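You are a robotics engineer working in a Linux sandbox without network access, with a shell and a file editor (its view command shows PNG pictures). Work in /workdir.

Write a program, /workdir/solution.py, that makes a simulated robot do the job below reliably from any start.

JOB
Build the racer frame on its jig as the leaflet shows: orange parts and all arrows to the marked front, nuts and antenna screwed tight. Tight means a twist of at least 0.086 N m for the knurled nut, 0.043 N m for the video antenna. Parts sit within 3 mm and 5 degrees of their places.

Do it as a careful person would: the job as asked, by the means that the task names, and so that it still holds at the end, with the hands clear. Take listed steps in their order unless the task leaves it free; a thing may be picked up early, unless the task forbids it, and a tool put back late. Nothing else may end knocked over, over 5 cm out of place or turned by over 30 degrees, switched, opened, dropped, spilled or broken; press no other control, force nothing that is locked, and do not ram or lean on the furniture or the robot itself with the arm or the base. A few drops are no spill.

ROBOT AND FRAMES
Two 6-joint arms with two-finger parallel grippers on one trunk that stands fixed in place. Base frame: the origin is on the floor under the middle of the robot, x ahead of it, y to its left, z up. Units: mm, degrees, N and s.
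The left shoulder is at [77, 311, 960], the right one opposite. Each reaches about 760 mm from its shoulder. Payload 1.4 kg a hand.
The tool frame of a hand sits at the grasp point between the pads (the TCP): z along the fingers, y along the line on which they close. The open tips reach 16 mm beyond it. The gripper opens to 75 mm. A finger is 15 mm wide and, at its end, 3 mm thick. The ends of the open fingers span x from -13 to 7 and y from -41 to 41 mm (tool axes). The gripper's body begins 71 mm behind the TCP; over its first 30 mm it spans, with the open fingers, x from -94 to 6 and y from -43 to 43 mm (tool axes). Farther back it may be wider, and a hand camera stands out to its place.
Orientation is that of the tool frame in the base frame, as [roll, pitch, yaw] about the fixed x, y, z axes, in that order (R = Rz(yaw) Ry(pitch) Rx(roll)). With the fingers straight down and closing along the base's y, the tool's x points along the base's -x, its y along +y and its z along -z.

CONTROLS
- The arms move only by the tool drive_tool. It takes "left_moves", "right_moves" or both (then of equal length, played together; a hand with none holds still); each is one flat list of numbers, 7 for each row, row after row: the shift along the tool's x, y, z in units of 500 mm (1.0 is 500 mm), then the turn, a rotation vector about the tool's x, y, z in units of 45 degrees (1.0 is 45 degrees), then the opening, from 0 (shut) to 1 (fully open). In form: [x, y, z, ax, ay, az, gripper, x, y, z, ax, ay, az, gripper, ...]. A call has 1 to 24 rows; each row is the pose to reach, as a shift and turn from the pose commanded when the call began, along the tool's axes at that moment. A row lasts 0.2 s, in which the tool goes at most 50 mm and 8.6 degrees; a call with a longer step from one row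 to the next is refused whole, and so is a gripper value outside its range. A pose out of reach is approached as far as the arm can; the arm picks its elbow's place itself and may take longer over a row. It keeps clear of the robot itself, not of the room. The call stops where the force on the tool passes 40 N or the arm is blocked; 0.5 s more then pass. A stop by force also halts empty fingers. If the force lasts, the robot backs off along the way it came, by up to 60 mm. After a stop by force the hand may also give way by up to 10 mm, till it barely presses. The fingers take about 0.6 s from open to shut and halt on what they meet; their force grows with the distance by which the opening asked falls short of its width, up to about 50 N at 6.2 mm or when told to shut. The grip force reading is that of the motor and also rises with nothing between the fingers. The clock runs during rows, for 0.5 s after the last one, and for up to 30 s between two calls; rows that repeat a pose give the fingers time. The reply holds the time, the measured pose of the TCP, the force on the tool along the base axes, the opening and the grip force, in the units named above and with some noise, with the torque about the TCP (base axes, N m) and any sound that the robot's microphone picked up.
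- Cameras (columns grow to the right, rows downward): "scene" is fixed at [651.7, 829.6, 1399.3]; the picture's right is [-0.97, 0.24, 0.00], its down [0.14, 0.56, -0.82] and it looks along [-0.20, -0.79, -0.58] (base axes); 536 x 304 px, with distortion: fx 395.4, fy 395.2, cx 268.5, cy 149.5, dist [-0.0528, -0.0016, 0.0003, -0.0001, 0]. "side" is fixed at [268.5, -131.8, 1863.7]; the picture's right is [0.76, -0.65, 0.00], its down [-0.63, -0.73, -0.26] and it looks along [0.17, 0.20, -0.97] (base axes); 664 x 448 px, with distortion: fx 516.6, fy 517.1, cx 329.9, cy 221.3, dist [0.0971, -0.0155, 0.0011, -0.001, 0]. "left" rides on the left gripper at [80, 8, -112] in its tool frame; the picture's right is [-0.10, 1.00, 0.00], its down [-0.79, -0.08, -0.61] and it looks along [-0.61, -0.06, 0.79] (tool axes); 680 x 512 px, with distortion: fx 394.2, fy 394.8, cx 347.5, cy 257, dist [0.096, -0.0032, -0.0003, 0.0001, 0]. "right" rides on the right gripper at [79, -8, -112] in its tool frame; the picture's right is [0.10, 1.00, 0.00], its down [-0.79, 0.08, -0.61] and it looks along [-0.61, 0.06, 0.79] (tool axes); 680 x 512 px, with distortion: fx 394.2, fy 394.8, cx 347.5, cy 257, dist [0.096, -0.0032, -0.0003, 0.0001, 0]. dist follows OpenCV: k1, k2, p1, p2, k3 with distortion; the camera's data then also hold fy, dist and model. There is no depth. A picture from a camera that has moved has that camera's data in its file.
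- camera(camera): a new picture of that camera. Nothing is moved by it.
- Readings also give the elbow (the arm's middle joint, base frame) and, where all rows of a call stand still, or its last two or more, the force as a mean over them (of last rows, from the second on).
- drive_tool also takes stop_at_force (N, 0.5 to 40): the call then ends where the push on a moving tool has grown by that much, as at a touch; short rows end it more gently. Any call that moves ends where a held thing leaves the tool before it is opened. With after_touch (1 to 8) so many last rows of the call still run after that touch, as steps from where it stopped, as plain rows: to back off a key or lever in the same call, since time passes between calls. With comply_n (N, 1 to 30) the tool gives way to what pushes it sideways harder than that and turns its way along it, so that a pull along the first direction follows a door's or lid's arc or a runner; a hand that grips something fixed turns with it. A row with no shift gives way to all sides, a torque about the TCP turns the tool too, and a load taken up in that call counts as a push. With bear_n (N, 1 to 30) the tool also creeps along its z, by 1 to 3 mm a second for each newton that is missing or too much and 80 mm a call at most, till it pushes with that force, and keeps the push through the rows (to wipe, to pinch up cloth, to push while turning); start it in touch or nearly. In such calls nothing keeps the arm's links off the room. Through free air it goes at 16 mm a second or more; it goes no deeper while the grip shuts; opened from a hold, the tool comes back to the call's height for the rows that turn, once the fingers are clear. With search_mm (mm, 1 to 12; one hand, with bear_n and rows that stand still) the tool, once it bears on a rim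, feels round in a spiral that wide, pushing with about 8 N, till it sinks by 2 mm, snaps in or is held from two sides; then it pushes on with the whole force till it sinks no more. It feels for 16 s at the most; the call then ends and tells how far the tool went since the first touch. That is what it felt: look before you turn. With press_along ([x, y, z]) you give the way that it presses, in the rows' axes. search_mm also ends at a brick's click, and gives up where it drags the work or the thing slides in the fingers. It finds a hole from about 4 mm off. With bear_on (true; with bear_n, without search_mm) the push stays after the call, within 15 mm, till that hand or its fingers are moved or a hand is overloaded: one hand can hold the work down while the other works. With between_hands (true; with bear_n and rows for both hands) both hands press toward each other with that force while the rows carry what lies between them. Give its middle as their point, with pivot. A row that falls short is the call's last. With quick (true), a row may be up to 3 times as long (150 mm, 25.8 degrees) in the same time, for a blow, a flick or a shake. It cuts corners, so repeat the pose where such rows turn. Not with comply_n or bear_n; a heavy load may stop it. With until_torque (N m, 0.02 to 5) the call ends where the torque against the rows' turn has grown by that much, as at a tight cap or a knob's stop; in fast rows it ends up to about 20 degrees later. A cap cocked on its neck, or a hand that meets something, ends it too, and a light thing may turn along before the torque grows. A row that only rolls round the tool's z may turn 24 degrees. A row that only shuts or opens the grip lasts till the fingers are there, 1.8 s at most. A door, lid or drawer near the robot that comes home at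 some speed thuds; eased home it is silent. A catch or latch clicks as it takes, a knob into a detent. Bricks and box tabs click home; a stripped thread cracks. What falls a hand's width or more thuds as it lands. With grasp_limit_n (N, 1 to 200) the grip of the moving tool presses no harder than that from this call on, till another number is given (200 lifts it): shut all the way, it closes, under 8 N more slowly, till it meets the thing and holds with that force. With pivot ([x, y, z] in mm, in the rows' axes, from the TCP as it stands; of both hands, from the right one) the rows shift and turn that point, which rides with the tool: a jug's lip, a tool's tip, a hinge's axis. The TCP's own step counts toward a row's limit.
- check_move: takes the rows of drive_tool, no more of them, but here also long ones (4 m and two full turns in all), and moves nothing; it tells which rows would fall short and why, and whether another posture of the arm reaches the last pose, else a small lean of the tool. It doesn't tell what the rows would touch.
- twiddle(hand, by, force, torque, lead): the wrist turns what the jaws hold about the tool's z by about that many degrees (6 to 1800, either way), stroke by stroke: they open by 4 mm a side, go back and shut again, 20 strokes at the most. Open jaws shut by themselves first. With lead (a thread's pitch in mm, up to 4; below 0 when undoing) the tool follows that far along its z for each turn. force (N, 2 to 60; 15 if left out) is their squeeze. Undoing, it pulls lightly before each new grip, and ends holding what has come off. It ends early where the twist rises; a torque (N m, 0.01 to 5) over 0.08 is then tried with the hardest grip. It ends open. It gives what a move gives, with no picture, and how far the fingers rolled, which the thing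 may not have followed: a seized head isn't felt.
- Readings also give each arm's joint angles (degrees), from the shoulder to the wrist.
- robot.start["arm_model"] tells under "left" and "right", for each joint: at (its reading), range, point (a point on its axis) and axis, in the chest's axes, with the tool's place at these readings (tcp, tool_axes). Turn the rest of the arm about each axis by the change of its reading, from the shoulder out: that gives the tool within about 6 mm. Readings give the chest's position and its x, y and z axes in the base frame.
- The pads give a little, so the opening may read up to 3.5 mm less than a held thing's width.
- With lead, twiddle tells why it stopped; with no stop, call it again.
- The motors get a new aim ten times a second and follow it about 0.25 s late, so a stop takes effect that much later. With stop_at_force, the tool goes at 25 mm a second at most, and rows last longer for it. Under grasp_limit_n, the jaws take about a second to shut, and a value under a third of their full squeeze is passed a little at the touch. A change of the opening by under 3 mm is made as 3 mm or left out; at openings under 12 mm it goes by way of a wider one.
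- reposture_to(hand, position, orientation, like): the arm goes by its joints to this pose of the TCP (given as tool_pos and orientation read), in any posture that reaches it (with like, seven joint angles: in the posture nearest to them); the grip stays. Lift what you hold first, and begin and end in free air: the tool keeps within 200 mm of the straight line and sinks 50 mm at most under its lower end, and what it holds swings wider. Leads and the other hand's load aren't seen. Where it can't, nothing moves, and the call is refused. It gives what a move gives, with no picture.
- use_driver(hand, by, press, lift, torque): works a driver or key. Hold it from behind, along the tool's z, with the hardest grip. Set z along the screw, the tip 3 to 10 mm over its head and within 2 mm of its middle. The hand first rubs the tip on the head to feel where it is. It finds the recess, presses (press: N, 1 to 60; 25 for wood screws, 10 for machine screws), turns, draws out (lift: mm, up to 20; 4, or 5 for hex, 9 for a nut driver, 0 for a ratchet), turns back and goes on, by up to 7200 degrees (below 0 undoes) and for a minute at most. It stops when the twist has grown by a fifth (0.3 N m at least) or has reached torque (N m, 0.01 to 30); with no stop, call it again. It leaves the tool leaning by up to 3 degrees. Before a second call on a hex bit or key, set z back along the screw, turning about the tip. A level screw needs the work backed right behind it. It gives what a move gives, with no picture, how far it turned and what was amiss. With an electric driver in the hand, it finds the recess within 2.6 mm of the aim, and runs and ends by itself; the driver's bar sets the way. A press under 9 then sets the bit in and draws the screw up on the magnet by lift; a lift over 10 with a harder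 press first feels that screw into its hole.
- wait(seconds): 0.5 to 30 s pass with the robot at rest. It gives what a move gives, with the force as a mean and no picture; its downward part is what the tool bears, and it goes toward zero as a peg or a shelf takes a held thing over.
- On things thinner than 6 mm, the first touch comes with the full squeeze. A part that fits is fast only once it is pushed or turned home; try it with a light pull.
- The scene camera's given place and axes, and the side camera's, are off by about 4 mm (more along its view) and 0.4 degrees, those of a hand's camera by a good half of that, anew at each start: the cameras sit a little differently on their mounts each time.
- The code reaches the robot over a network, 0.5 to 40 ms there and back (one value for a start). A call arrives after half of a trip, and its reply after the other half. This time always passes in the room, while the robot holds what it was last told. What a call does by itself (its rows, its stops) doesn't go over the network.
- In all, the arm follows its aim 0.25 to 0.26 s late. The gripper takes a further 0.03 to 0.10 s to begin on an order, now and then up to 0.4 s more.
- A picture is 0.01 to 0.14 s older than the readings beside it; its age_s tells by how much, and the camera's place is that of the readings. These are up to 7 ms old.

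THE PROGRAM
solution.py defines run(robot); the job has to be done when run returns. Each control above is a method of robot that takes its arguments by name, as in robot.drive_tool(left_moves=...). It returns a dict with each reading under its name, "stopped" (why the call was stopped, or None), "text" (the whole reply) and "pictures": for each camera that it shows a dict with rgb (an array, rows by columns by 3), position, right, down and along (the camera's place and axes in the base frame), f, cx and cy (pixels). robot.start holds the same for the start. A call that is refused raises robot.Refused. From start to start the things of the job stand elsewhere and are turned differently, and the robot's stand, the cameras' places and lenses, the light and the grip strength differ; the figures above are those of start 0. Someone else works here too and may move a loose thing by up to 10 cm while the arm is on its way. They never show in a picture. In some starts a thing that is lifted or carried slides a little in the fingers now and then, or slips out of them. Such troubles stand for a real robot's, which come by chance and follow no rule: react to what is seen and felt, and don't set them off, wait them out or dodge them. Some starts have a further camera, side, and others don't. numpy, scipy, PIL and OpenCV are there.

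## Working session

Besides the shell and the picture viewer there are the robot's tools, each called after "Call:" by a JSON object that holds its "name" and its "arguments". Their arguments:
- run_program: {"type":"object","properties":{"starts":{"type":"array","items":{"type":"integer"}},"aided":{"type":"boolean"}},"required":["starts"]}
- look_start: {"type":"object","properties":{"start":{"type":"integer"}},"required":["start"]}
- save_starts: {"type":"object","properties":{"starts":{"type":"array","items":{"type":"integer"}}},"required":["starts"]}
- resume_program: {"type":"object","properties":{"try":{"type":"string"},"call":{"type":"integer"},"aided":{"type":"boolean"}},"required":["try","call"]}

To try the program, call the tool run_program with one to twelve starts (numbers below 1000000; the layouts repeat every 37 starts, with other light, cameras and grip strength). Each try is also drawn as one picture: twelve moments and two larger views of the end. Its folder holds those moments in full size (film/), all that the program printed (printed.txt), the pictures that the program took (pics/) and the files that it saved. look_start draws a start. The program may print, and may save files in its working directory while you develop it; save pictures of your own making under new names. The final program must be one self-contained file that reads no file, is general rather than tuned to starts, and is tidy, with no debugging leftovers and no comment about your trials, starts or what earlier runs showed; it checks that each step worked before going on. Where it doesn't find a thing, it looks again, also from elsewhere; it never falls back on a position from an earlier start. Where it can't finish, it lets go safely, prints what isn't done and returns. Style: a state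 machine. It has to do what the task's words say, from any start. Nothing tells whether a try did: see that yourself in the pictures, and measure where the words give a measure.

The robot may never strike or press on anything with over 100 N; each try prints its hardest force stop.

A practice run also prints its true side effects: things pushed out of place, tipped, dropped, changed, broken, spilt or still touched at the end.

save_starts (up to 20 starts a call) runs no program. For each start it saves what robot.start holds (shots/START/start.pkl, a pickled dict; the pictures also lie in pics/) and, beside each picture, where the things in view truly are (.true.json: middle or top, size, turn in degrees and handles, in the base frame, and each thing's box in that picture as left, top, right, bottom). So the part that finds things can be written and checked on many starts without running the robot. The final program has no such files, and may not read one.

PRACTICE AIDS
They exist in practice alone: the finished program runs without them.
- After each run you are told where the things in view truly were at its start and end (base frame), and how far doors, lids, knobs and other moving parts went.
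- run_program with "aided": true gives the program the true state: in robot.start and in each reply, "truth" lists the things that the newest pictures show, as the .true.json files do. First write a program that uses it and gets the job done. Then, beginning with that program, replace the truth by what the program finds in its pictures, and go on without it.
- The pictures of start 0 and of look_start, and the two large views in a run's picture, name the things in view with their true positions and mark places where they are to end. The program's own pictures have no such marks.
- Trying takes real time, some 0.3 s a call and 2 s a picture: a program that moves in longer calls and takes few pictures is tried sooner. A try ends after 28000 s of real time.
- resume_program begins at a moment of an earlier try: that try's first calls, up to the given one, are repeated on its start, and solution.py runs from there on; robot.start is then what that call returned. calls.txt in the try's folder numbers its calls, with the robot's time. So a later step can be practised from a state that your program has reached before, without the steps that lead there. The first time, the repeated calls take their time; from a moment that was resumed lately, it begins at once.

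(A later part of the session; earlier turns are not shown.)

```bash
cd /workdir; cat src/30_vision.py
```

```text
# ---------------------------------------------------------------- pictures

def thin(rows, most):
    return rows if len(rows) <= most else rows[np.linspace(0, len(rows) - 1, most).astype(int)]


def colour_maps(rgb):
    """For each colour, how well each pixel's hue and saturation go with it (0 to 255)."""
    hue, saturation, _ = cv2.split(cv2.cvtColor(rgb, cv2.COLOR_RGB2HSV_FULL))
    hues, saturations = (np.arange(256) * 360 / 256 + 30) % 360 - 30, np.arange(256) / 255
    bands = (((10, 16, 27, 32), (0.5, 0.64, 2, 3)), ((190, 203, 232, 242), (0.2, 0.35, 2, 3)),
             ((242, 255, 305, 329), (0.22, 0.36, 2, 3)), ((95, 112, 160, 175), (0.26, 0.38, 2, 3)),
             ((-25, -12, 10, 16), (0.22, 0.42, 2, 3)), ((28, 32, 48, 58), (0.46, 0.6, 2, 3)),
             ((-50, -40, 340, 350), (-2, -1, 0.17, 0.3)), ((-50, -40, 340, 350), (-2, -1, 0.24, 0.38)),
             ((50, 75, 170, 190), (0.06, 0.12, 0.3, 0.4)), ((23, 29, 46, 58), (0.16, 0.26, 0.52, 0.64)))
    maps = []
    for pair in bands:
        tables = (np.interp(x, band, (0, 255, 255, 0)).astype(np.uint8) for x, band in zip((hues, saturations), pair))
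        maps.append(cv2.min(*(cv2.LUT(channel, table) for channel, table in zip((hue, saturation), tables))))
    maps[GREY] = cv2.min(maps[GREY], 255 - maps[MAT])
    return np.array(maps)


class Guess:
    """A pose in the camera's frame, to be fitted to the picture within a doubt (covariance).

    After the fit, share tells how much of its outline the picture shows, tint how well
    the colours agree, and exposed how much of it should be in sight at all.
    """

    def __init__(self, shape, T, doubt):
        self.shape = shape
        self.T = self.prior = T
        self.cov = self.doubt = doubt
        self.edges, self.spots = shape.edges[:0], shape.spots[:0]
        self.share = self.tint = self.exposed = 0.0
        self.evidence = None

    @property
    def quality(self):
        return self.share + 0.4 * self.tint

    def joined(self, others):
        """This guess and some others as one rigid thing."""
        whole = Guess(self.shape, self.T, self.doubt)
        whole.edges = np.vstack([self.edges] + [move_edges(g.edges[::2], inv(self.T) @ g.T) for g in others])
        whole.spots = np.vstack([self.spots] + [move_spots(g.spots[::3], inv(self.T) @ g.T) for g in others])
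        return whole


def facing(edges, T):
    """The edge rows of a thing at T (camera frame) that are turned to the camera."""
    sight = unit(edges[:, :3] - inv(T)[:3, 3])
    front1, front2 = ((sight * edges[:, k:k + 3]).sum(1) < 0 for k in (6, 9))
    keep = np.where(edges[:, 12] > 0, front1 != front2, front1 | front2)
    return edges[keep & (np.abs((sight * edges[:, 3:6]).sum(1)) < 0.985)]


def facing_spots(spots, T):
    return spots[(unit(spots[:, :3] - inv(T)[:3, 3]) * spots[:, 3:6]).sum(1) < -0.12]


class View:
    """One picture with its lens, and the means to find edge models in it."""

    BINS = 8

    def __init__(self, picture):
        self.rgb = np.ascontiguousarray(picture["rgb"])
        self.height, self.width = self.rgb.shape[:2]
        self.focal = np.array([picture["f"], picture.get("fy", picture["f"])])
        self.centre = np.array([picture["cx"], picture["cy"]])
        self.dist = np.asarray(picture.get("dist", np.zeros(5)), float)
        axes = np.column_stack([picture["right"], picture["down"], picture["along"]])
        u, _, vt = np.linalg.svd(axes)
        self.given = pose(picture["position"], u @ vt)
        self.smooth = cv2.GaussianBlur(self.rgb.astype(np.float32), (0, 0), 0.7)
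        self.fingers, self.balls = [], np.zeros((0, 4))
        self._maps = {}
        self._colours = None
        steps = np.linalg.norm(self.smooth[2::3, 2::3] - self.smooth[:-2:3, :-2:3], axis=2)
        self.grain = max(1.0, float(np.percentile(steps, 35)))

    def project(self, points):
        depth = np.maximum(points[..., 2], 1.0)
        x, y = np.clip(points[..., 0] / depth, -2, 2), np.clip(points[..., 1] / depth, -2, 2)
        k1, k2, p1, p2 = self.dist[:4]
        r = x * x + y * y
        gain = 1 + r * (k1 + k2 * r)
        u = x * gain + 2 * p1 * x * y + p2 * (r + 2 * x * x)
        v = y * gain + 2 * p2 * x * y + p1 * (r + 2 * y * y)
        return np.stack([u, v], -1) * self.focal + self.centre

    def rays(self, pixels):
        K = np.array([[self.focal[0], 0, self.centre[0]], [0, self.focal[1], self.centre[1]], [0, 0, 1]])
        flat = cv2.undistortPoints(np.asarray(pixels, float).reshape(-1, 1, 2), K, self.dist)[:, 0]
        return np.column_stack([flat, np.ones(len(flat))])

    def within(self, points, border=4):
        uv = self.project(points)
        return ((points[..., 2] > 30) & (uv[..., 0] > border) & (uv[..., 0] < self.width - border)
                & (uv[..., 1] > border) & (uv[..., 1] < self.height - border))

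    def uncovered(self, points, bodies):
        keep = self.within(points) & ~behind_balls(points, self.balls)
        keep[keep] = ~hidden(points[keep], self.fingers, 0.8)
        keep[keep] = ~hidden(points[keep], bodies)
        return keep

    def sight(self, guess, bodies):
        """Picks the edges and spots of a guess that this picture should show."""
        T = guess.T
        edges, spots = facing(guess.shape.edges, T), facing_spots(guess.shape.spots, T)
        rows = np.vstack([edges[:, :3], spots[:, :3]])
        own = self.within(apply(T, rows))
        if own.any():
            own = ~hidden(apply(T, rows), [(guess.shape, T)])
        keep = own.copy()
        keep[own] = self.uncovered(apply(T, rows[own]), bodies)
        guess.edges, guess.spots = edges[keep[:len(edges)]], spots[keep[len(edges):]]
        guess.exposed = len(guess.edges) / max(1, own[:len(edges)].sum())

    def outline(self, edges, T):
        """Pixels of the edge rows, and their unit normals in the picture."""
        points = apply(T, edges[:, :3])
        uv = self.project(points)
        along = unit(self.project(points + 0.1 * edges[:, 3:6] @ T[:3, :3].T) - uv)
        return uv, along[:, ::-1] * [1, -1]

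    def contrast(self, step, brightness):
        return step / (self.grain + 0.03 * brightness + 1.0)

    def edge_map(self, blur):
        """For each direction, how near each pixel is to such an edge; clutter counts less from afar."""
        if 0 not in self._maps:
            gx, gy = (cv2.Sobel(self.smooth, cv2.CV_32F, *d, scale=0.25) for d in ((1, 0), (0, 1)))
            ones = np.ones((1, 3), np.float32)
            xx, yy, xy = (cv2.transform(g, ones) for g in (gx * gx, gy * gy, gx * gy))
            size, angle = cv2.cartToPolar(xx - yy, 2 * xy)
            strength = self.contrast(np.sqrt(size), cv2.transform(self.smooth, ones / 3))
            strength = np.clip((strength - 1.2) / 3.5, 0, 1)
            maps = [strength * np.clip(np.cos(angle - np.float32(2 * math.pi * k / self.BINS)), 0, 1) ** 2
                    for k in range(self.BINS)]
            self._maps[0] = (255 * np.array(maps)).astype(np.uint8)
        if blur not in self._maps:
            disc = cv2.getStructuringElement(cv2.MORPH_ELLIPSE, (2 * blur - 1,) * 2)
            maps = np.array([cv2.blur(cv2.dilate(m, disc), (2 * blur + 1,) * 2) for m in self._maps[0]])
            if blur > 4:
                maps = np.clip(maps - np.float32(0.7) * maps.mean(0, dtype=np.float32), 0, 255).astype(np.uint8)
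            self._maps[blur] = maps
        return self._maps[blur]

    def lookup(self, maps, layer, uv):
        u = np.clip(uv[..., 0] + 0.5, 0, self.width - 1).astype(np.int32)
        v = np.clip(uv[..., 1] + 0.5, 0, self.height - 1).astype(np.int32)
        return maps[layer, v, u] / np.float32(255)

    def layers(self, edges, T):
        normal = self.outline(edges, T)[1]
        return np.round(np.arctan2(normal[:, 1], normal[:, 0]) / math.pi * self.BINS).astype(int) % self.BINS

    def sweep(self, shape, T, shifts, blur):
        """Agreement with the picture of a thing at T, slid by each of some pixel shifts."""
        edges, spots = thin(facing(shape.edges, T), 110), thin(facing_spots(shape.spots, T), 50)
        at_edges, at_spots = (self.project(apply(T, rows[:, :3])) + shifts[:, None] for rows in (edges, spots))
        return (self.lookup(self.edge_map(blur), self.layers(edges, T), at_edges).mean(1)
                + self.lookup(self.colours(), spots[:, 6].astype(int), at_spots).mean(1))

    def peaks(self, colour, radius, most):
        """The middles of the strongest patches of a colour that are about so many pixels wide."""
        small = cv2.resize(self.colours()[colour], None, fx=0.5, fy=0.5, interpolation=cv2.INTER_AREA)
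        dense = cv2.GaussianBlur(small.astype(np.float32), (0, 0), max(0.7, radius / 4))
        size = 2 * max(1, int(radius / 2)) + 1
        v, u = np.nonzero((dense >= cv2.dilate(dense, np.ones((size, size)))) & (dense > 28))
        order = np.argsort(-dense[v, u])[:400]
        return self.distinct(2.0 * np.column_stack([u, v])[order] + 0.5, np.eye(2), radius, most).reshape(-1, 2)

    def scores(self, edges, spots, T, twists, blur):
        """Agreement with the picture of the poses T * twists."""
        w = twists[:, 3:]
        angle = np.linalg.norm(w, axis=1)[:, None, None] + 1e-9
        K = np.cross(np.eye(3), w[:, None, :]) / angle
        R = (T[:3, :3] @ (np.eye(3) + np.sin(angle) * K + (1 - np.cos(angle)) * K @ K)).astype(np.float32)
        t = apply(T, twists[:, :3]).astype(np.float32)[:, None]

        def pixels(rows):
            return self.project(rows[:, :3].astype(np.float32) @ R.transpose(0, 2, 1) + t)

        score = self.lookup(self.edge_map(blur), self.layers(edges, T), pixels(edges)).mean(1)
        if len(spots):
            tint = self.lookup(self.colours(), spots[:, 6].astype(int), pixels(spots)).mean(1)
            score = score + tint * min(1, 0.15 * blur + 0.2)
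        return score

    def search(self, edges, spots, T, cov, count=600, keep=3):
        """The best few poses within a covariance, from rounds of ever finer random tries."""
        cells = np.column_stack([self.project(apply(T, edges[:, :3])) // 9, self.layers(edges, T) // 2])
        sparse = thin(edges[np.sort(np.unique(cells, axis=0, return_index=True)[1])], 160)
        edges, spots = thin(edges, 160), thin(spots, 60)
        root = np.linalg.cholesky(cov)
        J = self.jacobian(edges, T, None).reshape(-1, 6)
        reach = math.sqrt(np.mean((J @ root) ** 2) * 6)
        precision = J.T @ J / len(J)
        white = RNG.standard_normal((count, 6))
        white[0] = 0
        blurs = [b for b in (16, 8, 4, 2, 1) if b <= max(1, reach / 1.5)]
        for blur in blurs + [1]:
            value = np.concatenate([self.scores(sparse if blur > 4 else edges, spots, T, w @ root.T, blur)
                                    for w in np.array_split(white, 1 + len(white) // 600)])
            order = np.argsort(-value + 0.002 * (white ** 2).sum(1))
            best = self.distinct(white[order], root.T @ precision @ root, blur, 12)
            local = np.linalg.cholesky(np.linalg.inv(4 * np.eye(6) + 3 * root.T @ precision @ root / blur ** 2))
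            white = np.vstack([best, np.repeat(best, 30, 0) + RNG.standard_normal((30 * len(best), 6)) @ local.T])
        return [T @ untwist(root @ w) for w in self.distinct(best, root.T @ precision @ root, 2, keep)]

    @staticmethod
    def distinct(ranked, metric, pixels, most):
        chosen = []
        while len(ranked) and len(chosen) < most:
            chosen.append(ranked[0])
            d = ranked - ranked[0]
            ranked = ranked[((d @ metric) * d).sum(1) > (0.7 * pixels) ** 2]
        return np.array(chosen)

    def jacobian(self, edges, T, normal):
        """Pixel motion of the edge rows for a twist of T: along normals, or both ways."""
        if normal is None:
            return np.stack([self.jacobian(edges, T, np.tile(n, (len(edges), 1))) for n in np.eye(2)], 1)
        p = apply(T, edges[:, :3])
        depth = np.maximum(p[:, 2:], 1.0)
        g = np.column_stack([normal, -(normal * p[:, :2] / depth).sum(1)]) * self.focal[0] / depth @ T[:3, :3]
        return np.column_stack([g, np.cross(edges[:, :3], g)])

    def crossings(self, uv, normal, reach):
        """Where edges cross each normal within reach: offsets, and their strength (0 to 1)."""
        offsets = np.arange(-reach - 2, reach + 3)
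        profile = 0
        for side in (-1.2, 0, 1.2):
            at = (uv + side * normal[:, ::-1] * [1, -1])[:, None] + offsets[:, None] * normal[:, None]
            profile = profile + cv2.remap(self.smooth, at.astype(np.float32), None, cv2.INTER_LINEAR,
                                          borderMode=cv2.BORDER_REPLICATE) / 3
        step = np.linalg.norm(profile[:, 2:] - profile[:, :-2], axis=2)
        a, b, c = step[:, :-2], step[:, 1:-1], step[:, 2:]
        strength = np.clip((self.contrast(b, profile[:, 2:-2].mean(2)) - 1.0) / 3.5, 0, 1)
        strength *= (b >= a) & (b > c)
        return offsets[2:-2] + np.clip((c - a) / (2 * (2 * b - a - c) + 1e-6), -0.5, 0.5), strength

    def matches(self, edges, T, scale):
        """For each edge row: its normal, the way to the likeliest edge, and a weight."""
        uv, normal = self.outline(edges, T)
        offset, strength = self.crossings(uv, normal, int(2 * scale) + 2)
        weight = strength / (1 + (offset / scale) ** 2) ** 2
        i = np.arange(len(uv)), weight.argmax(1)
        offset, weight = offset[i], weight[i]
        if scale < 2 and len(uv) > 4:
            found = uv + offset[:, None] * normal
            rivals = cKDTree(uv).query(found, 4)[1]
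            gaps = np.abs(((found[:, None] - uv[rivals]) * normal[rivals]).sum(2))
            parallel = np.abs((normal[rivals] * normal[:, None]).sum(2)) > 0.97
            close = np.linalg.norm(found[:, None] - uv[rivals], axis=2) < 4
            weight = weight * ~(parallel & close & (gaps < np.abs(offset)[:, None] - 0.4)).any(1)
        return normal, offset, weight

    def refine(self, guess, scales):
        """Moves a guess onto the picture's edges, against its prior."""
        edges = thin(guess.edges, 500)
        if len(edges) < 6:
            return
        stiffness, trust = np.linalg.inv(guess.doubt), 4 / max(2.0, len(edges) / 80)
        for scale in scales:
            normal, offset, weight = self.matches(edges, guess.T, scale)
            strength = weight * (1 + (offset / scale) ** 2) ** 2
            J = self.jacobian(edges, guess.T, normal)
            away, step = twist(inv(guess.prior) @ guess.T), np.zeros(6)
            for _ in range(4):
                weight = trust * strength / (1 + ((offset - J @ step) / scale) ** 2) ** 2
                information = J.T @ (J * weight[:, None])
                step = np.linalg.solve(information + stiffness, J.T @ (weight * offset) - stiffness @ away)
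            guess.T = guess.T @ untwist(step)
        guess.cov = np.linalg.inv(information + stiffness)
        guess.evidence = information, J.T @ (weight * (offset - J @ step))
        guess.share = float(np.mean(np.sqrt(strength) * (np.abs(offset - J @ step) < 1.1)))
        if len(guess.spots):
            uv = self.project(apply(guess.T, guess.spots[:, :3]))
            guess.tint = float(self.lookup(self.colours(), guess.spots[:, 6].astype(int), uv).mean())

    def testimony(self, guess):
        """What a fit tells of its pose (information, pull), allowing for its edges' common bias."""
        points = apply(guess.T, guess.edges[:, :3])
        middle = points.mean(0)
        ray, distance = unit(middle), norm(middle)
        across = unit(np.cross([0, 1, 0], ray))
        axes = np.column_stack([across, np.cross(ray, across), ray])
        size = 1 + np.linalg.det(np.cov((points @ axes[:, :2]).T) + np.eye(2)) ** 0.25
        bias = 0.05 + 0.2 * distance / self.focal[0]
        common = spread(bias * np.array([1, 1, distance / size]), bias / size / DEG * np.array([1.5, 1.5, 0.7]))
        information, pull = (0.5 * part for part in guess.evidence)
        damping = np.linalg.inv(np.eye(6) + information @ carry(common, inv(guess.T) @ pose(middle, axes)))
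        return damping @ information, damping @ pull

    def locate(self, guess, bodies, count=500, keep=2, cov=None):
        """Searches and fits a guess, within its own doubt or another covariance."""
        cov = guess.doubt if cov is None else cov
        if len(guess.edges) < 12:
            return guess
        tries = []
        for T in self.search(guess.edges, guess.spots, guess.T, cov, count, keep):
            trial = Guess(guess.shape, guess.T, cov)
            trial.T, trial.edges, trial.spots, trial.exposed = T, guess.edges, guess.spots, guess.exposed
            if bodies is not None:
                self.sight(trial, bodies)
            self.refine(trial, (2.0, 1.2, 0.8))
            away = twist(inv(trial.prior) @ trial.T)
            tries.append((trial.quality - 0.002 * away @ np.linalg.solve(cov, away), trial))
        return max(tries, key=lambda t: t[0])[1]

    def colours(self):
        if self._colours is None:
            self._colours = colour_maps(self.smooth.astype(np.uint8))
        return self._colours
```

```bash
cd /workdir; cat src/40_arm.py src/50_kinds.py
```

```text
# ---------------------------------------------------------------- the arms

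UPPER, FORE, ELBOW_BEND, WRIST, SHOULDER_OUT = 264.0, 252.2, 13.77 * DEG, 74.0, 20.0
TCP_FROM_WRIST = np.array([44.0, 0.0, 166.3])
DOWN = np.diag([-1.0, 1.0, -1.0])
LOWEST = np.array([-140, -88, 30, -88, -88, -118]) * DEG
HIGHEST = np.array([140, 118, 175, 88, 88, 118]) * DEG
OPEN = 75.0
SLAB_FRONT, SLAB_TOP, SLAB_BOTTOM, PEDESTAL = 100.0, -110.0, -160.0, 45.0
HAND_BALLS = np.array([(-44, 0, -175, 48), (-44, 0, -130, 48), (30, 0, -122, 28), (76, 0, -120, 30)], float)


def hand_pose(point, yaw, tilt):
    """The tool at a point: its fingers lean forward by tilt, and forward is at yaw."""
    return pose(point) @ turn(y=-tilt, z=yaw) @ pose(R=DOWN)


def forward(q):
    """Tool pose in the shoulder's frame, its Jacobian (tool frame) and the joints' loads."""
    swing = turn(z=q[0] / DEG)[:3, :3]
    out, across = swing[:, 0], swing[:, 1]
    pitch = q[1] + q[2] + q[3] - math.pi
    shoulder = SHOULDER_OUT * out
    elbow = shoulder + UPPER * (math.sin(q[1]) * out + math.cos(q[1]) * UP)
    fore = q[1] + q[2] - ELBOW_BEND
    wrist = elbow + FORE * (math.sin(fore) * out + math.cos(fore) * UP)
    link = swing @ rotation([0, pitch, 0])
    centre = wrist - WRIST * link[:, 2]
    R = link @ rotation([q[4], 0, 0]) @ rotation([0, 0, q[5]]) @ DOWN
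    tcp = centre + R @ TCP_FROM_WRIST
    points = np.array([0 * UP, shoulder, elbow, wrist, centre, centre])
    axes = np.array([UP, across, across, across, link[:, 0], -R[:, 2]])
    J = np.vstack([R.T @ np.cross(axes, tcp - points).T, R.T @ axes.T])
    masses = np.array([0, 1.2, 1.0, 0.4, 0.4, 0.7])
    middles = np.array([shoulder, (shoulder + elbow) / 2, (elbow + wrist) / 2, (wrist + centre) / 2,
                        centre, tcp + R @ [-40, 0, -90]])
    levers = np.cumsum((masses[:, None] * middles)[::-1], 0)[::-1] - np.cumsum(masses[::-1])[::-1, None] * points
    return pose(tcp, R), J, (np.cross(levers, -0.00981 * UP) * axes).sum(1)


def backward(T, least_bend=0.0):
    """Joint angles for tool poses in the shoulder's frame, and the degrees left to any limit."""
    R = T[..., :3, :3] @ DOWN
    centre = T[..., :3, 3] - T[..., :3, :3] @ TCP_FROM_WRIST
    swing = np.arctan2(centre[..., 1], centre[..., 0])
    c, s = np.cos(swing)[..., None], np.sin(swing)[..., None]
    out, across = c * R[..., 0, :] + s * R[..., 1, :], c * R[..., 1, :] - s * R[..., 0, :]
    pitch = np.arctan2(out[..., 2], R[..., 2, 2])
    u = np.hypot(centre[..., 0], centre[..., 1]) + WRIST * np.sin(pitch) - SHOULDER_OUT
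    z = centre[..., 2] + WRIST * np.cos(pitch)
    cosine = (u * u + z * z - UPPER ** 2 - FORE ** 2) / (2 * UPPER * FORE)
    bend = np.arccos(np.clip(cosine, -1, math.cos(least_bend)))
    upper = np.arctan2(u, z) - np.arctan2(FORE * np.sin(bend), UPPER + FORE * np.cos(bend))
    elbow = bend + ELBOW_BEND
    q = np.stack([swing, upper, elbow, pitch + math.pi - upper - elbow,
                  -np.arcsin(np.clip(across[..., 2], -1, 1)), np.arctan2(across[..., 0], across[..., 1])], -1)
    room = np.minimum(q - LOWEST, HIGHEST - q).min(-1) / DEG
    return q, room - 100 * np.maximum(cosine - 1, 0)


def body_gap(T):
    """For tool poses in the shoulder's frame, the hand's gap to the slab and the pedestal under the arm."""
    x, y, z = np.moveaxis(T[..., :3, :3] @ HAND_BALLS[:, :3].T + T[..., :3, 3:], -2, 0)
    slab = np.hypot(np.maximum(x - SLAB_FRONT, 0), np.maximum(np.maximum(z - SLAB_TOP, SLAB_BOTTOM - z), 0))
    return (np.minimum(slab, np.hypot(x, y) - PEDESTAL) - HAND_BALLS[:, 3]).min(-1)


def tool_reading(reply, hand):
    return pose(reply[hand + "_tool_pos"]) @ turn(*reply[hand + "_orientation"])


def between(A, B, mm, degrees):
    """Poses from A (left out) to B, in steps of at most that length and turn."""
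    count = max(1, math.ceil(max(norm(B[:3, 3] - A[:3, 3]) / mm, angle_between(A, B) / degrees)))
    return [blend(A, B, (i + 1) / count) for i in range(count)]


def hand_distance(points, opening):
    """Rough signed distance of points (tool frame) from the hand with its camera."""
    x, y, z = points[..., 0], np.abs(points[..., 1]), points[..., 2]

    def box(*sides):
        sides = np.array(sides)
        return np.sqrt((np.maximum(sides, 0) ** 2).sum(0)) + np.minimum(sides.max(0), 0)

    back = np.interp(z, (-71, -55, -40, -20, 0, 16), (-94, -72, -50, -31, -16, -4))
    outer = np.interp(z, (-71, -45, -28, -8, 4, 16), (28, 21.5, 14, 7.2, 4.9, 3)) + opening / 2
    inner = np.interp(z, (-62, -8, 4), (3, 1, 0)) + opening / 2
    finger = box(np.maximum(x - 6.5, 0.78 * (back - x)), np.maximum(inner - y, 0.95 * (y - outer)),
                 np.maximum(z - 16, -71 - z))
    body = box(np.abs(x + 42) - 53, y - max(46, opening / 2 + 28), np.abs(z + 84) - 22)
    wrist = box(np.abs(x + 50) - 48, y - 48, np.abs(z + 190) - 85)
    camera = box(np.abs(x - 45) - 50, y - 22, np.abs(z + 120) - 20)
    return np.minimum(np.minimum(finger, body), np.minimum(wrist, camera))


def hand_corners(opening):
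    """The points of the hand that can come nearest to a flat top (tool frame)."""
    tip, body = opening / 2 + 3, max(46, opening / 2 + 28)
    side = [(6.5, tip, 16), (-4, tip, 16), (-95, body, -62), (11, body, -62), (95, 22, -100), (95, 22, -140)]
    return np.array(side + [(x, -y, z) for x, y, z in side])


class Trouble(Exception):
    """A step that did not work out."""


class Estimate:
    """Something whose errors have their block in the one covariance that all estimates share."""

    SIZE = 6

    def join(self, shared, first):
        self.shared, self.at = shared, slice(first, first + self.SIZE)

    @property
    def cov(self):
        return self.shared[self.at, self.at].copy()

    def loosen(self, cov):
        self.shared[self.at, self.at] += cov

    def forget(self, kept):
        """Keeps only a share of what is known about each error."""
        self.shared[self.at] *= np.reshape(kept, (-1, 1))
        self.shared[:, self.at] *= kept


class Arm(Estimate):
    """One arm. Its readings are off; the pictures teach by how much.

    The errors are: joint offsets, joint flex under load, the shoulder's pose, the hand's
    pose, and a rest that holds only near the pose of the last picture.
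    """

    SIZE = 30
    REST, ASTRAY = spread(0.6, 0.15), spread(6, 1.5)

    def __init__(self, robot, hand, board):
        start = robot.start
        self.robot, self.hand = robot, hand
        points = start["arm_model"][hand]["point"]
        chest = pose(start["chest position"], np.array(start["chest axes"]).T)
        self.shoulder = chest @ shift(points[0][0], points[0][1], points[1][2])
        self.stand = inv(board) @ self.shoulder
        self.rig = self.mount = inv(tool_reading(start, hand)) @ View(start["pictures"][hand]).given
        self.mount_cov = spread(2.8, 0.25)
        self.fingers = [finger_shape(1), finger_shape(-1)]
        self.errors = np.zeros(self.SIZE)
        self.take(start)
        self.aim = self.pictured = self.read
        self.trim = np.zeros(6)
        self.grip = min(1.0, self.opening / OPEN)
        self.held = self.other = None
        self.stop = ""

    def join(self, shared, first):
        super().join(shared, first)
        self.loosen(block_diag(np.eye(6) * (2.2 * DEG) ** 2, np.eye(6) * (0.5 * DEG) ** 2,
                               carry(spread(8, 0.6), inv(self.stand)), spread(0.4, 0.25), self.REST))

    def correct(self, step):
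        self.errors = self.errors + step

    def age(self):
        """Lets the rest fade by the way gone since the last picture."""
        way = norm(self.read[:3, 3] - self.pictured[:3, 3]) + 3 * angle_between(self.read, self.pictured)
        fade = np.r_[np.ones(24), np.full(6, math.exp(-(way + min(4 * way, 6) + 1) / 200))]
        self.errors, self.pictured = self.errors * fade, self.read
        self.forget(fade)
        self.loosen(block_diag(np.zeros((24, 24)), (1 - fade[-1] ** 2) * self.REST))

    def take(self, reply):
        self.read = inv(self.shoulder) @ tool_reading(reply, self.hand)
        self.opening = reply[self.hand + "_gripper_width"]
        self.squeeze = reply[self.hand + "_gripper_force"]  #D
        self.force = np.array(reply[self.hand + "_force"])
        self.torque = np.array(reply[self.hand + "_torque"])

    def call(self, control, **arguments):
        try:
            reply = getattr(self.robot, control)(**arguments)
        except self.robot.Refused as refusal:
            raise Trouble(f"a move was refused: {refusal}") from refusal
        if self.hand + "_tool_pos" in reply:
            for arm in (self, self.other):
                arm.take(reply)
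        return reply

    def _ends(self):
        e = self.errors
        return self.stand @ untwist(e[12:18]), untwist(e[18:24] + e[24:])

    def model(self, read):
        """The true pose for a reading, and how it changes with the errors."""
        q = backward(read)[0]
        load = forward(q + self.errors[:6])[2]
        T, J, _ = forward(q + self.errors[:6] + self.errors[6:12] * load)
        stand, hand = self._ends()
        return stand @ T @ hand, np.hstack([J, J * load, adjoint(inv(T)), np.eye(6), np.eye(6)])

    def true(self, read):
        return self.model(read)[0]

    @property
    def tool(self):
        return self.true(self.read)

    def joints(self, tools):
        """Joint readings for true poses (flex left out), and the degrees left to any limit or the robot's body."""
        stand, hand = self._ends()
        local = inv(stand) @ tools @ inv(hand)
        q, room = backward(local)
        q = q - self.errors[:6] - self.errors[6:12] * [0, 6, 4, 0.5, 0, 0]
        room = np.where(room < -12, room, np.minimum(q - LOWEST, HIGHEST - q).min(-1) / DEG)
        return q, np.minimum(room, (body_gap(local) - 18) / 2.5)

    def reading(self, tool):
        stand, hand = self._ends()
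        q = backward(inv(stand) @ tool @ inv(hand))[0]
        read = forward(q - self.errors[:6] - self.errors[6:12] * forward(q)[2])[0]
        return forward(backward(read, LOWEST[2] - ELBOW_BEND - DEG)[0])[0]

    def balls(self, tools, opening):
        """For each true pose, the balls (middle, radius) that hold the arm; the last four hold the fingers."""
        stand, hand = self._ends()
        q = backward(inv(stand) @ tools @ inv(hand))[0][:, :, None]
        out = np.hstack([np.cos(q[:, 0]), np.sin(q[:, 0]), 0 * q[:, 0]])
        fore = q[:, 1] + q[:, 2] - ELBOW_BEND
        upper, lower = (mm * (np.sin(a) * out + np.cos(a) * UP) for mm, a in ((UPPER, q[:, 1]), (FORE, fore)))
        links = [SHOULDER_OUT * out + u * upper + v * lower
                 for u, v in ((0.5, 0), (0.75, 0), (1, 0), (1, 0.25), (1, 0.5), (1, 0.75), (1, 1))]
        half = opening / 2
        pairs = [(-68, 14 + half / 2, -84, 38), (-16, 14 + half / 2, -84, 38), (-28, half + 9, -45, 30), (-9, half + 3, -6, 21)]
        own = np.vstack([HAND_BALLS, [(x, side * y, z, r) for x, y, z, r in pairs for side in (1, -1)]])
        middles = np.concatenate([apply(stand, np.stack(links, 1)),
                                  own[:, :3] @ tools[:, :3, :3].transpose(0, 2, 1) + tools[:, None, :3, 3]], 1)
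        return np.dstack([middles, middles[..., 0] * 0 + np.r_[[50] * len(links), own[:, 3]]])

    def spacing(self, tools, opening, others=None):
        """For each true pose, the gap to the other arm as it stands, or in some poses."""
        return self.gaps(tools, opening, others)[0].min((1, 2))

    def gaps(self, tools, opening, others=None):
        """The gaps and the ways from each ball of the other arm to each of this one."""
        other = self.other
        theirs = other.balls(other.tool[None] if others is None else others, other.opening + 6).reshape(-1, 4)
        ours = self.balls(np.array(tools), opening)[:, :, None]
        ways = ours[..., :3] - theirs[:, :3]
        return np.linalg.norm(ways, axis=-1) - ours[..., 3] - theirs[:, 3], ways

    def finger_bodies(self, tool, opening=None):
        half = (opening or self.opening) / 2
        return [(shape, tool @ shift(y=side * half)) for shape, side in zip(self.fingers, (1, -1))]

    def picture(self):
        view = View(self.call("camera", camera=self.hand)["pictures"][self.hand])
        if self.mount_cov is not None:
            self.calibrate(view)
        return view

    def calibrate(self, view):
        """Finds where the camera sits on the hand, from the fingers' edges."""
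        jaws = Shape()
        for shape, T in self.finger_bodies(np.eye(4)):
            jaws.add(shape, T)
        guess = Guess(jaws, inv(self.rig), carry(self.mount_cov, self.rig))
        view.sight(guess, [])
        fit = view.locate(guess, [], 2500, 3)
        note('mount', self.hand, fit.share, twist(inv(self.rig) @ inv(fit.T)))  #D
        if fit.share > 0.55:
            self.mount = inv(fit.T)
            self.mount_cov = None if fit.share > 0.75 else self.mount_cov

    def rows(self, aims):
        """The numbers that drive_tool and check_move take for some poses (as read)."""
        steps = [twist(inv(self.aim) @ aim) for aim in aims]
        return {self.hand + "_moves": [float(v) for step in steps for v in (*step[:3] / 500, *step[3:] / DEG / 45, self.grip)]}

    def drive(self, aims, grip=None, **options):
        """Plays poses (as read) row by row. Tells whether the arm got through unstopped."""
        self.grip = self.grip if grip is None else float(np.clip(grip / OPEN, 0, 1))
        for first in range(0, len(aims), 24):
            part = aims[first:first + 24]
            reply = self.call("drive_tool", **self.rows(part), **options)
            trace(self, part)  #D
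            self.aim = part[-1]
            self.stop = reply["stopped"] or ""
            if self.stop or "out of reach" in reply["text"] or norm(self.read[:3, 3] - self.aim[:3, 3]) > 40:
                note('stopped', self.hand, reply["stopped"], twist(inv(self.aim) @ self.read))  #D
                self.aim, self.trim = self.read, np.zeros(6)
                return False
        return True

    def meets_other(self, tools, others=()):
        """Whether the robot would hold back this arm on a way, or then the other on a way of its own."""
        ours = [self.reading(T) for T in thin(np.array(tools), 14)]
        theirs = [self.other.reading(T) for T in others]
        try:
            reply = self.robot.check_move(**self.rows(ours + ours[-1:] * len(theirs)),
                                          **self.other.rows([self.other.aim] * len(ours) + theirs))
        except self.robot.Refused:
            return True
        return "other arm" in reply["text"]

    def move(self, tools, grip=None, mm=40, degrees=7.5, wait=0, hold=0, **options):
        """Goes through true poses, with the trim that makes up for the joints' drag."""
        aims = [self.aim] * wait
        for tool in tools:
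            aim = self.reading(pose(tool[:3, 3] + self.trim[:3], rotation(self.trim[3:]) @ tool[:3, :3]))
            aims += between(aims[-1] if aims else self.aim, aim, mm, degrees)
        return self.drive(aims + aims[-1:] * hold, grip, **options)

    def miss(self, tool):
        """The shift and turn (world axes) that are left to a true pose."""
        now = self.tool
        return np.concatenate([tool[:3, 3] - now[:3, 3], rotvec(tool[:3, :3] @ now[:3, :3].T)])

    def retrim(self, gain=0.7):
        """Takes a share of the hand's present lag behind its aim into the trim."""
        most = np.array([8, 8, 16, 3 * DEG, 3 * DEG, 3 * DEG])
        self.trim = np.clip(self.trim + gain * (self.miss(self.true(self.aim)) - self.trim), -most, most)

    def trim_for_descent(self):
        """Sets the trim for a short way down, on which the joints' drag leaves the hand high and a little far out."""
        self.retrim(1)
        outward = unit((self.tool[:3, 3] - self.stand[:3, 3]) * [1, 1, 0])
        across = self.trim[:3] * [1, 1, 0] - outward * (self.trim[:3] @ outward)
        self.trim = 0.78 * self.trim + np.r_[0.15 * across - 0.6 * outward - 1.8 * UP, 0, 0, 0]

    def off(self, tool, points):
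        """How far the worst of some points of the tool is off sideways, and their mean height."""
        off = apply(self.tool, points) - apply(tool, points)
        note('  off', off.mean(0), -self.miss(tool)[3:] / DEG, 'worst', np.linalg.norm(off[:, :2], axis=1).max(), 'trim', self.trim * [1, 1, 1, 57, 57, 57], 'F', self.force)  #D
        return np.linalg.norm(off[:, :2], axis=1).max(), off[:, 2].mean()

    def settle(self, tool, across=1.0, along=1.0, tries=6, points=np.zeros((1, 3)), grip=None):
        """Nudges the tool till some points of it are that near their places, across and along z."""
        for _ in range(tries):
            if not self.move([tool], grip, mm=6, degrees=2, hold=1):
                raise Trouble("the hand ran into something")
            sideways, height = self.off(tool, points)
            if sideways < across and abs(height) < along:
                return True
            self.retrim(np.array([0.7, 0.7, 0.7 * (abs(height) > along / 2), 0.6, 0.6, 0.6]))
        return False

    def jaws(self, opening, rows=3, **options):
        self.drive([self.aim] * rows, opening, **options)


# ---------------------------------------------------------------- what can be done with each kind

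Thread = collections.namedtuple("Thread", "length depth spin squeeze torque")


class Kind:
    """A kind of part: how it looks, how it can lie and how it can be held.

    rests lists the directions (own frame) that may point down, the usual ones first.
    A contact is (middle, directions of the approach about z, width, depths of the tips, cost),
    and may add the fingers' leans and a roll about x for a part on its side.
    holes lists (x, y, z of the hole's lower end). twin is the turn about z that changes nothing.
    A thread has its length, the tips' depth while turning, the squeeze that spins it, and the
    squeeze and torque that tighten it.
    """

    def __init__(self, name, shape, colour, patch, rests, contacts, holes, usual=1, twin=360, thread=None):
        self.name, self.shape, self.colour, self.patch = name, shape, colour, patch
        self.twin, self.usual, self.thread, self.rival = twin, usual, thread, None
        self.holes = np.array(holes, float)
        self.cloud = shape.cloud()
        self.middle = (self.cloud.min(0) + self.cloud.max(0)) / 2
        self.radius = np.linalg.norm(self.cloud - self.middle, axis=1).max()
        self.anchor = shape.spots[shape.spots[:, 6] == colour, :3].mean(0)
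        self.rests = [self.resting(unit(down)) for down in rests]
        self.twins = np.array([turn(z=yaw) for yaw in range(0, 360, twin or 15)])
        rows = [row for contact in contacts for row in self.holds(*contact)]
        self.grasps, self.widths, self.touches, self.costs = (np.array(column) for column in zip(*rows))

    def resting(self, down):
        axis = np.cross(down, -UP)
        axis = unit(axis) if norm(axis) > 1e-6 else np.array([1.0, 0, 0])
        T = pose(R=rotation(axis * math.acos(-down[2])))
        return shift(z=-apply(T, self.cloud)[:, 2].min()) @ T

    def holds(self, middle, yaws, width, depths, cost, tilts=range(-30, 61, 6), roll=0):
        for yaw, tilt, (rank, depth) in itertools.product(yaws, tilts, enumerate(depths)):
            slope = np.clip(tilt, 0, 90) * DEG
            d = depth / (math.cos(slope) + math.sin(slope)) if depth < 9 else depth - 2 * math.sin(2 * slope)
            G = pose(middle) @ turn(x=roll) @ hand_pose((0, 0, 0), yaw, tilt) @ shift(min(d, 7) - 6, 0, d - 16)
            if hand_distance(apply(inv(G), self.cloud), width + 2).min() > -0.2:
                yield G, width, middle, cost + 0.4 * rank


def all_kinds():
    around, steep = range(0, 360, 15), range(-96, 133, 6)
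    down = (0, 0, -1)
    outer, inner = [(*(c * OUTER), 0) for c in CORNERS], [(*(c * INNER), 0) for c in CORNERS]
    sleeves = [(0, OUTER, 7), (0, -OUTER, 7)]
    by_sleeve = [contact for y in (OUTER, -OUTER) for contact in (
        ((0, y, 23), around[::2], 10.7, (8,), 3), ((0, y, 19), around[::2], 10.7, (9,), 3, (-108, -90, -72, 72, 90, 108)))]
    waist = [((x, 0, 1), (0,), 42, (5.5, 3.5, 1.3), abs(x) / 10) for x in (0, 4, -4)]
    kinds = {}
    for colour, name in ((ORANGE, "orange"), (BLUE, "blue")):
        kinds[name] = Kind(
            name + " motor arm", motor_shape(colour), colour, 24, [down] + [(-0.09, y, z) for z in (-0.03, 0.5) for y in (1, -1)],
            [((0, 0, 15), around, 27.6, (6.5,), 1.0), ((-40, 0, 2.5), (0, 180), 12.4, (6, 1.3), 0.0),
             ((0, 0, 15), (75, 90, 105, 255, 270, 285), 27.6, (6.5,), 1.5, range(66, 139, 6)),
             ((0, 0, 15), (75, 90, 105, 255, 270, 285), 27.6, (6.5,), 1.5, range(-90, -35, 6))]
            + [((x, 0, width / 2), (0, 180), width, (4,), cost, range(-30, 61, 6), roll)
               for x, width, cost in ((-42, 7.8, 1.5), (-66, 5, 6)) for roll in (90, -90)],
            [((x - 80) * math.sqrt(2), 0, 0) for x in (OUTER, INNER)])
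    kinds["clamp"] = Kind("arm clamp", clamp_shape(), GREY, 30, [down], waist, outer + inner, twin=180)
    kinds["top"] = Kind("top plate", top_shape(), GREY, 30, [down], waist, outer, twin=180)
    for key, name, shape, colour, width in (("speed", "speed controller", speed_shape(), GREEN, 40),
                                            ("flight", "flight controller", flight_shape(), RED, 38)):
        kinds[key] = Kind(name, shape, colour, 18, [down],
                          [((0, 0, 4), range(0, 360, 90), width, (5, 2.8), 0)], inner)
    kinds["cage"] = Kind(
        "camera cage", cage_shape(), ORANGE, 24, [down, (-1, 0, 0), (-0.45, 1, 0), (-0.45, -1, 0), (0, 0, 1)],
        [((x, 0, 22), (0, 180), 28, (10, 6), abs(x + 28) / 10, steep) for x in (-28, -32)] + by_sleeve, sleeves)
    kinds["tail"] = Kind(
        "tail mount", tail_shape(), BLUE, 20, [down, (1, 0, 0), (0.45, 1, 0), (0.45, -1, 0), (0, 0, 1)],
        [((x, 0, 21), (0, 180), 27.6, (10, 6), abs(x - 29) / 10, steep) for x in (29, 34)]
        + [((29, 0, 22), (90, 270), 25.6, (9,), 0.3)] + by_sleeve, sleeves, usual=4)
    kinds["nut"] = Kind("knurled nut", nut_shape(), PURPLE, 8, [down, (1, 0, 0)],
                        [((0, 0, 6.5), (0,), 15, (4.8, 3.3), 0, steep)], [(0, 0, 0)], twin=0, thread=Thread(4.3, 3.0, 30, 42, 0.12))
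    kinds["antenna"] = Kind("video antenna", antenna_shape(), RED, 9, [down, (1, 0, -0.05)],
                            [((0, 0, 45), (0,), 16.6, (6, 4), 0, steep)], [(0, 0, 0)], usual=2, twin=0,
                            thread=Thread(3.5, 5, 22, 26, 0.07))
    for a, b in (("orange", "blue"), ("clamp", "top")):
        kinds[a].rival, kinds[b].rival = kinds[b], kinds[a]
    return kinds


class Thing(Estimate):
    """One part. T is its pose in the world, or in the tool's frame while it is held."""

    def __init__(self, kind):
        self.kind = kind
        self.T = self.last = self.goal = self.holder = self.width = None
        self.near = 1e9

    @property
    def lying(self):
        return self.T is not None and self.holder is None

    @property
    def place(self):
        return self.holder.tool @ self.T if self.holder else self.T

    def set(self, T, cov):
        self.T = T
        self.forget(0.0)
        self.loosen(cov)

    def correct(self, step):
        if self.T is not None:
            self.T = self.T @ untwist(step)

    def lose(self):
        if self.T is not None:
            self.last = apply(self.place, self.kind.middle)
        if self.holder:
            self.holder.held = None
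        self.T = self.holder = self.goal = None
        self.near = 1e9
```

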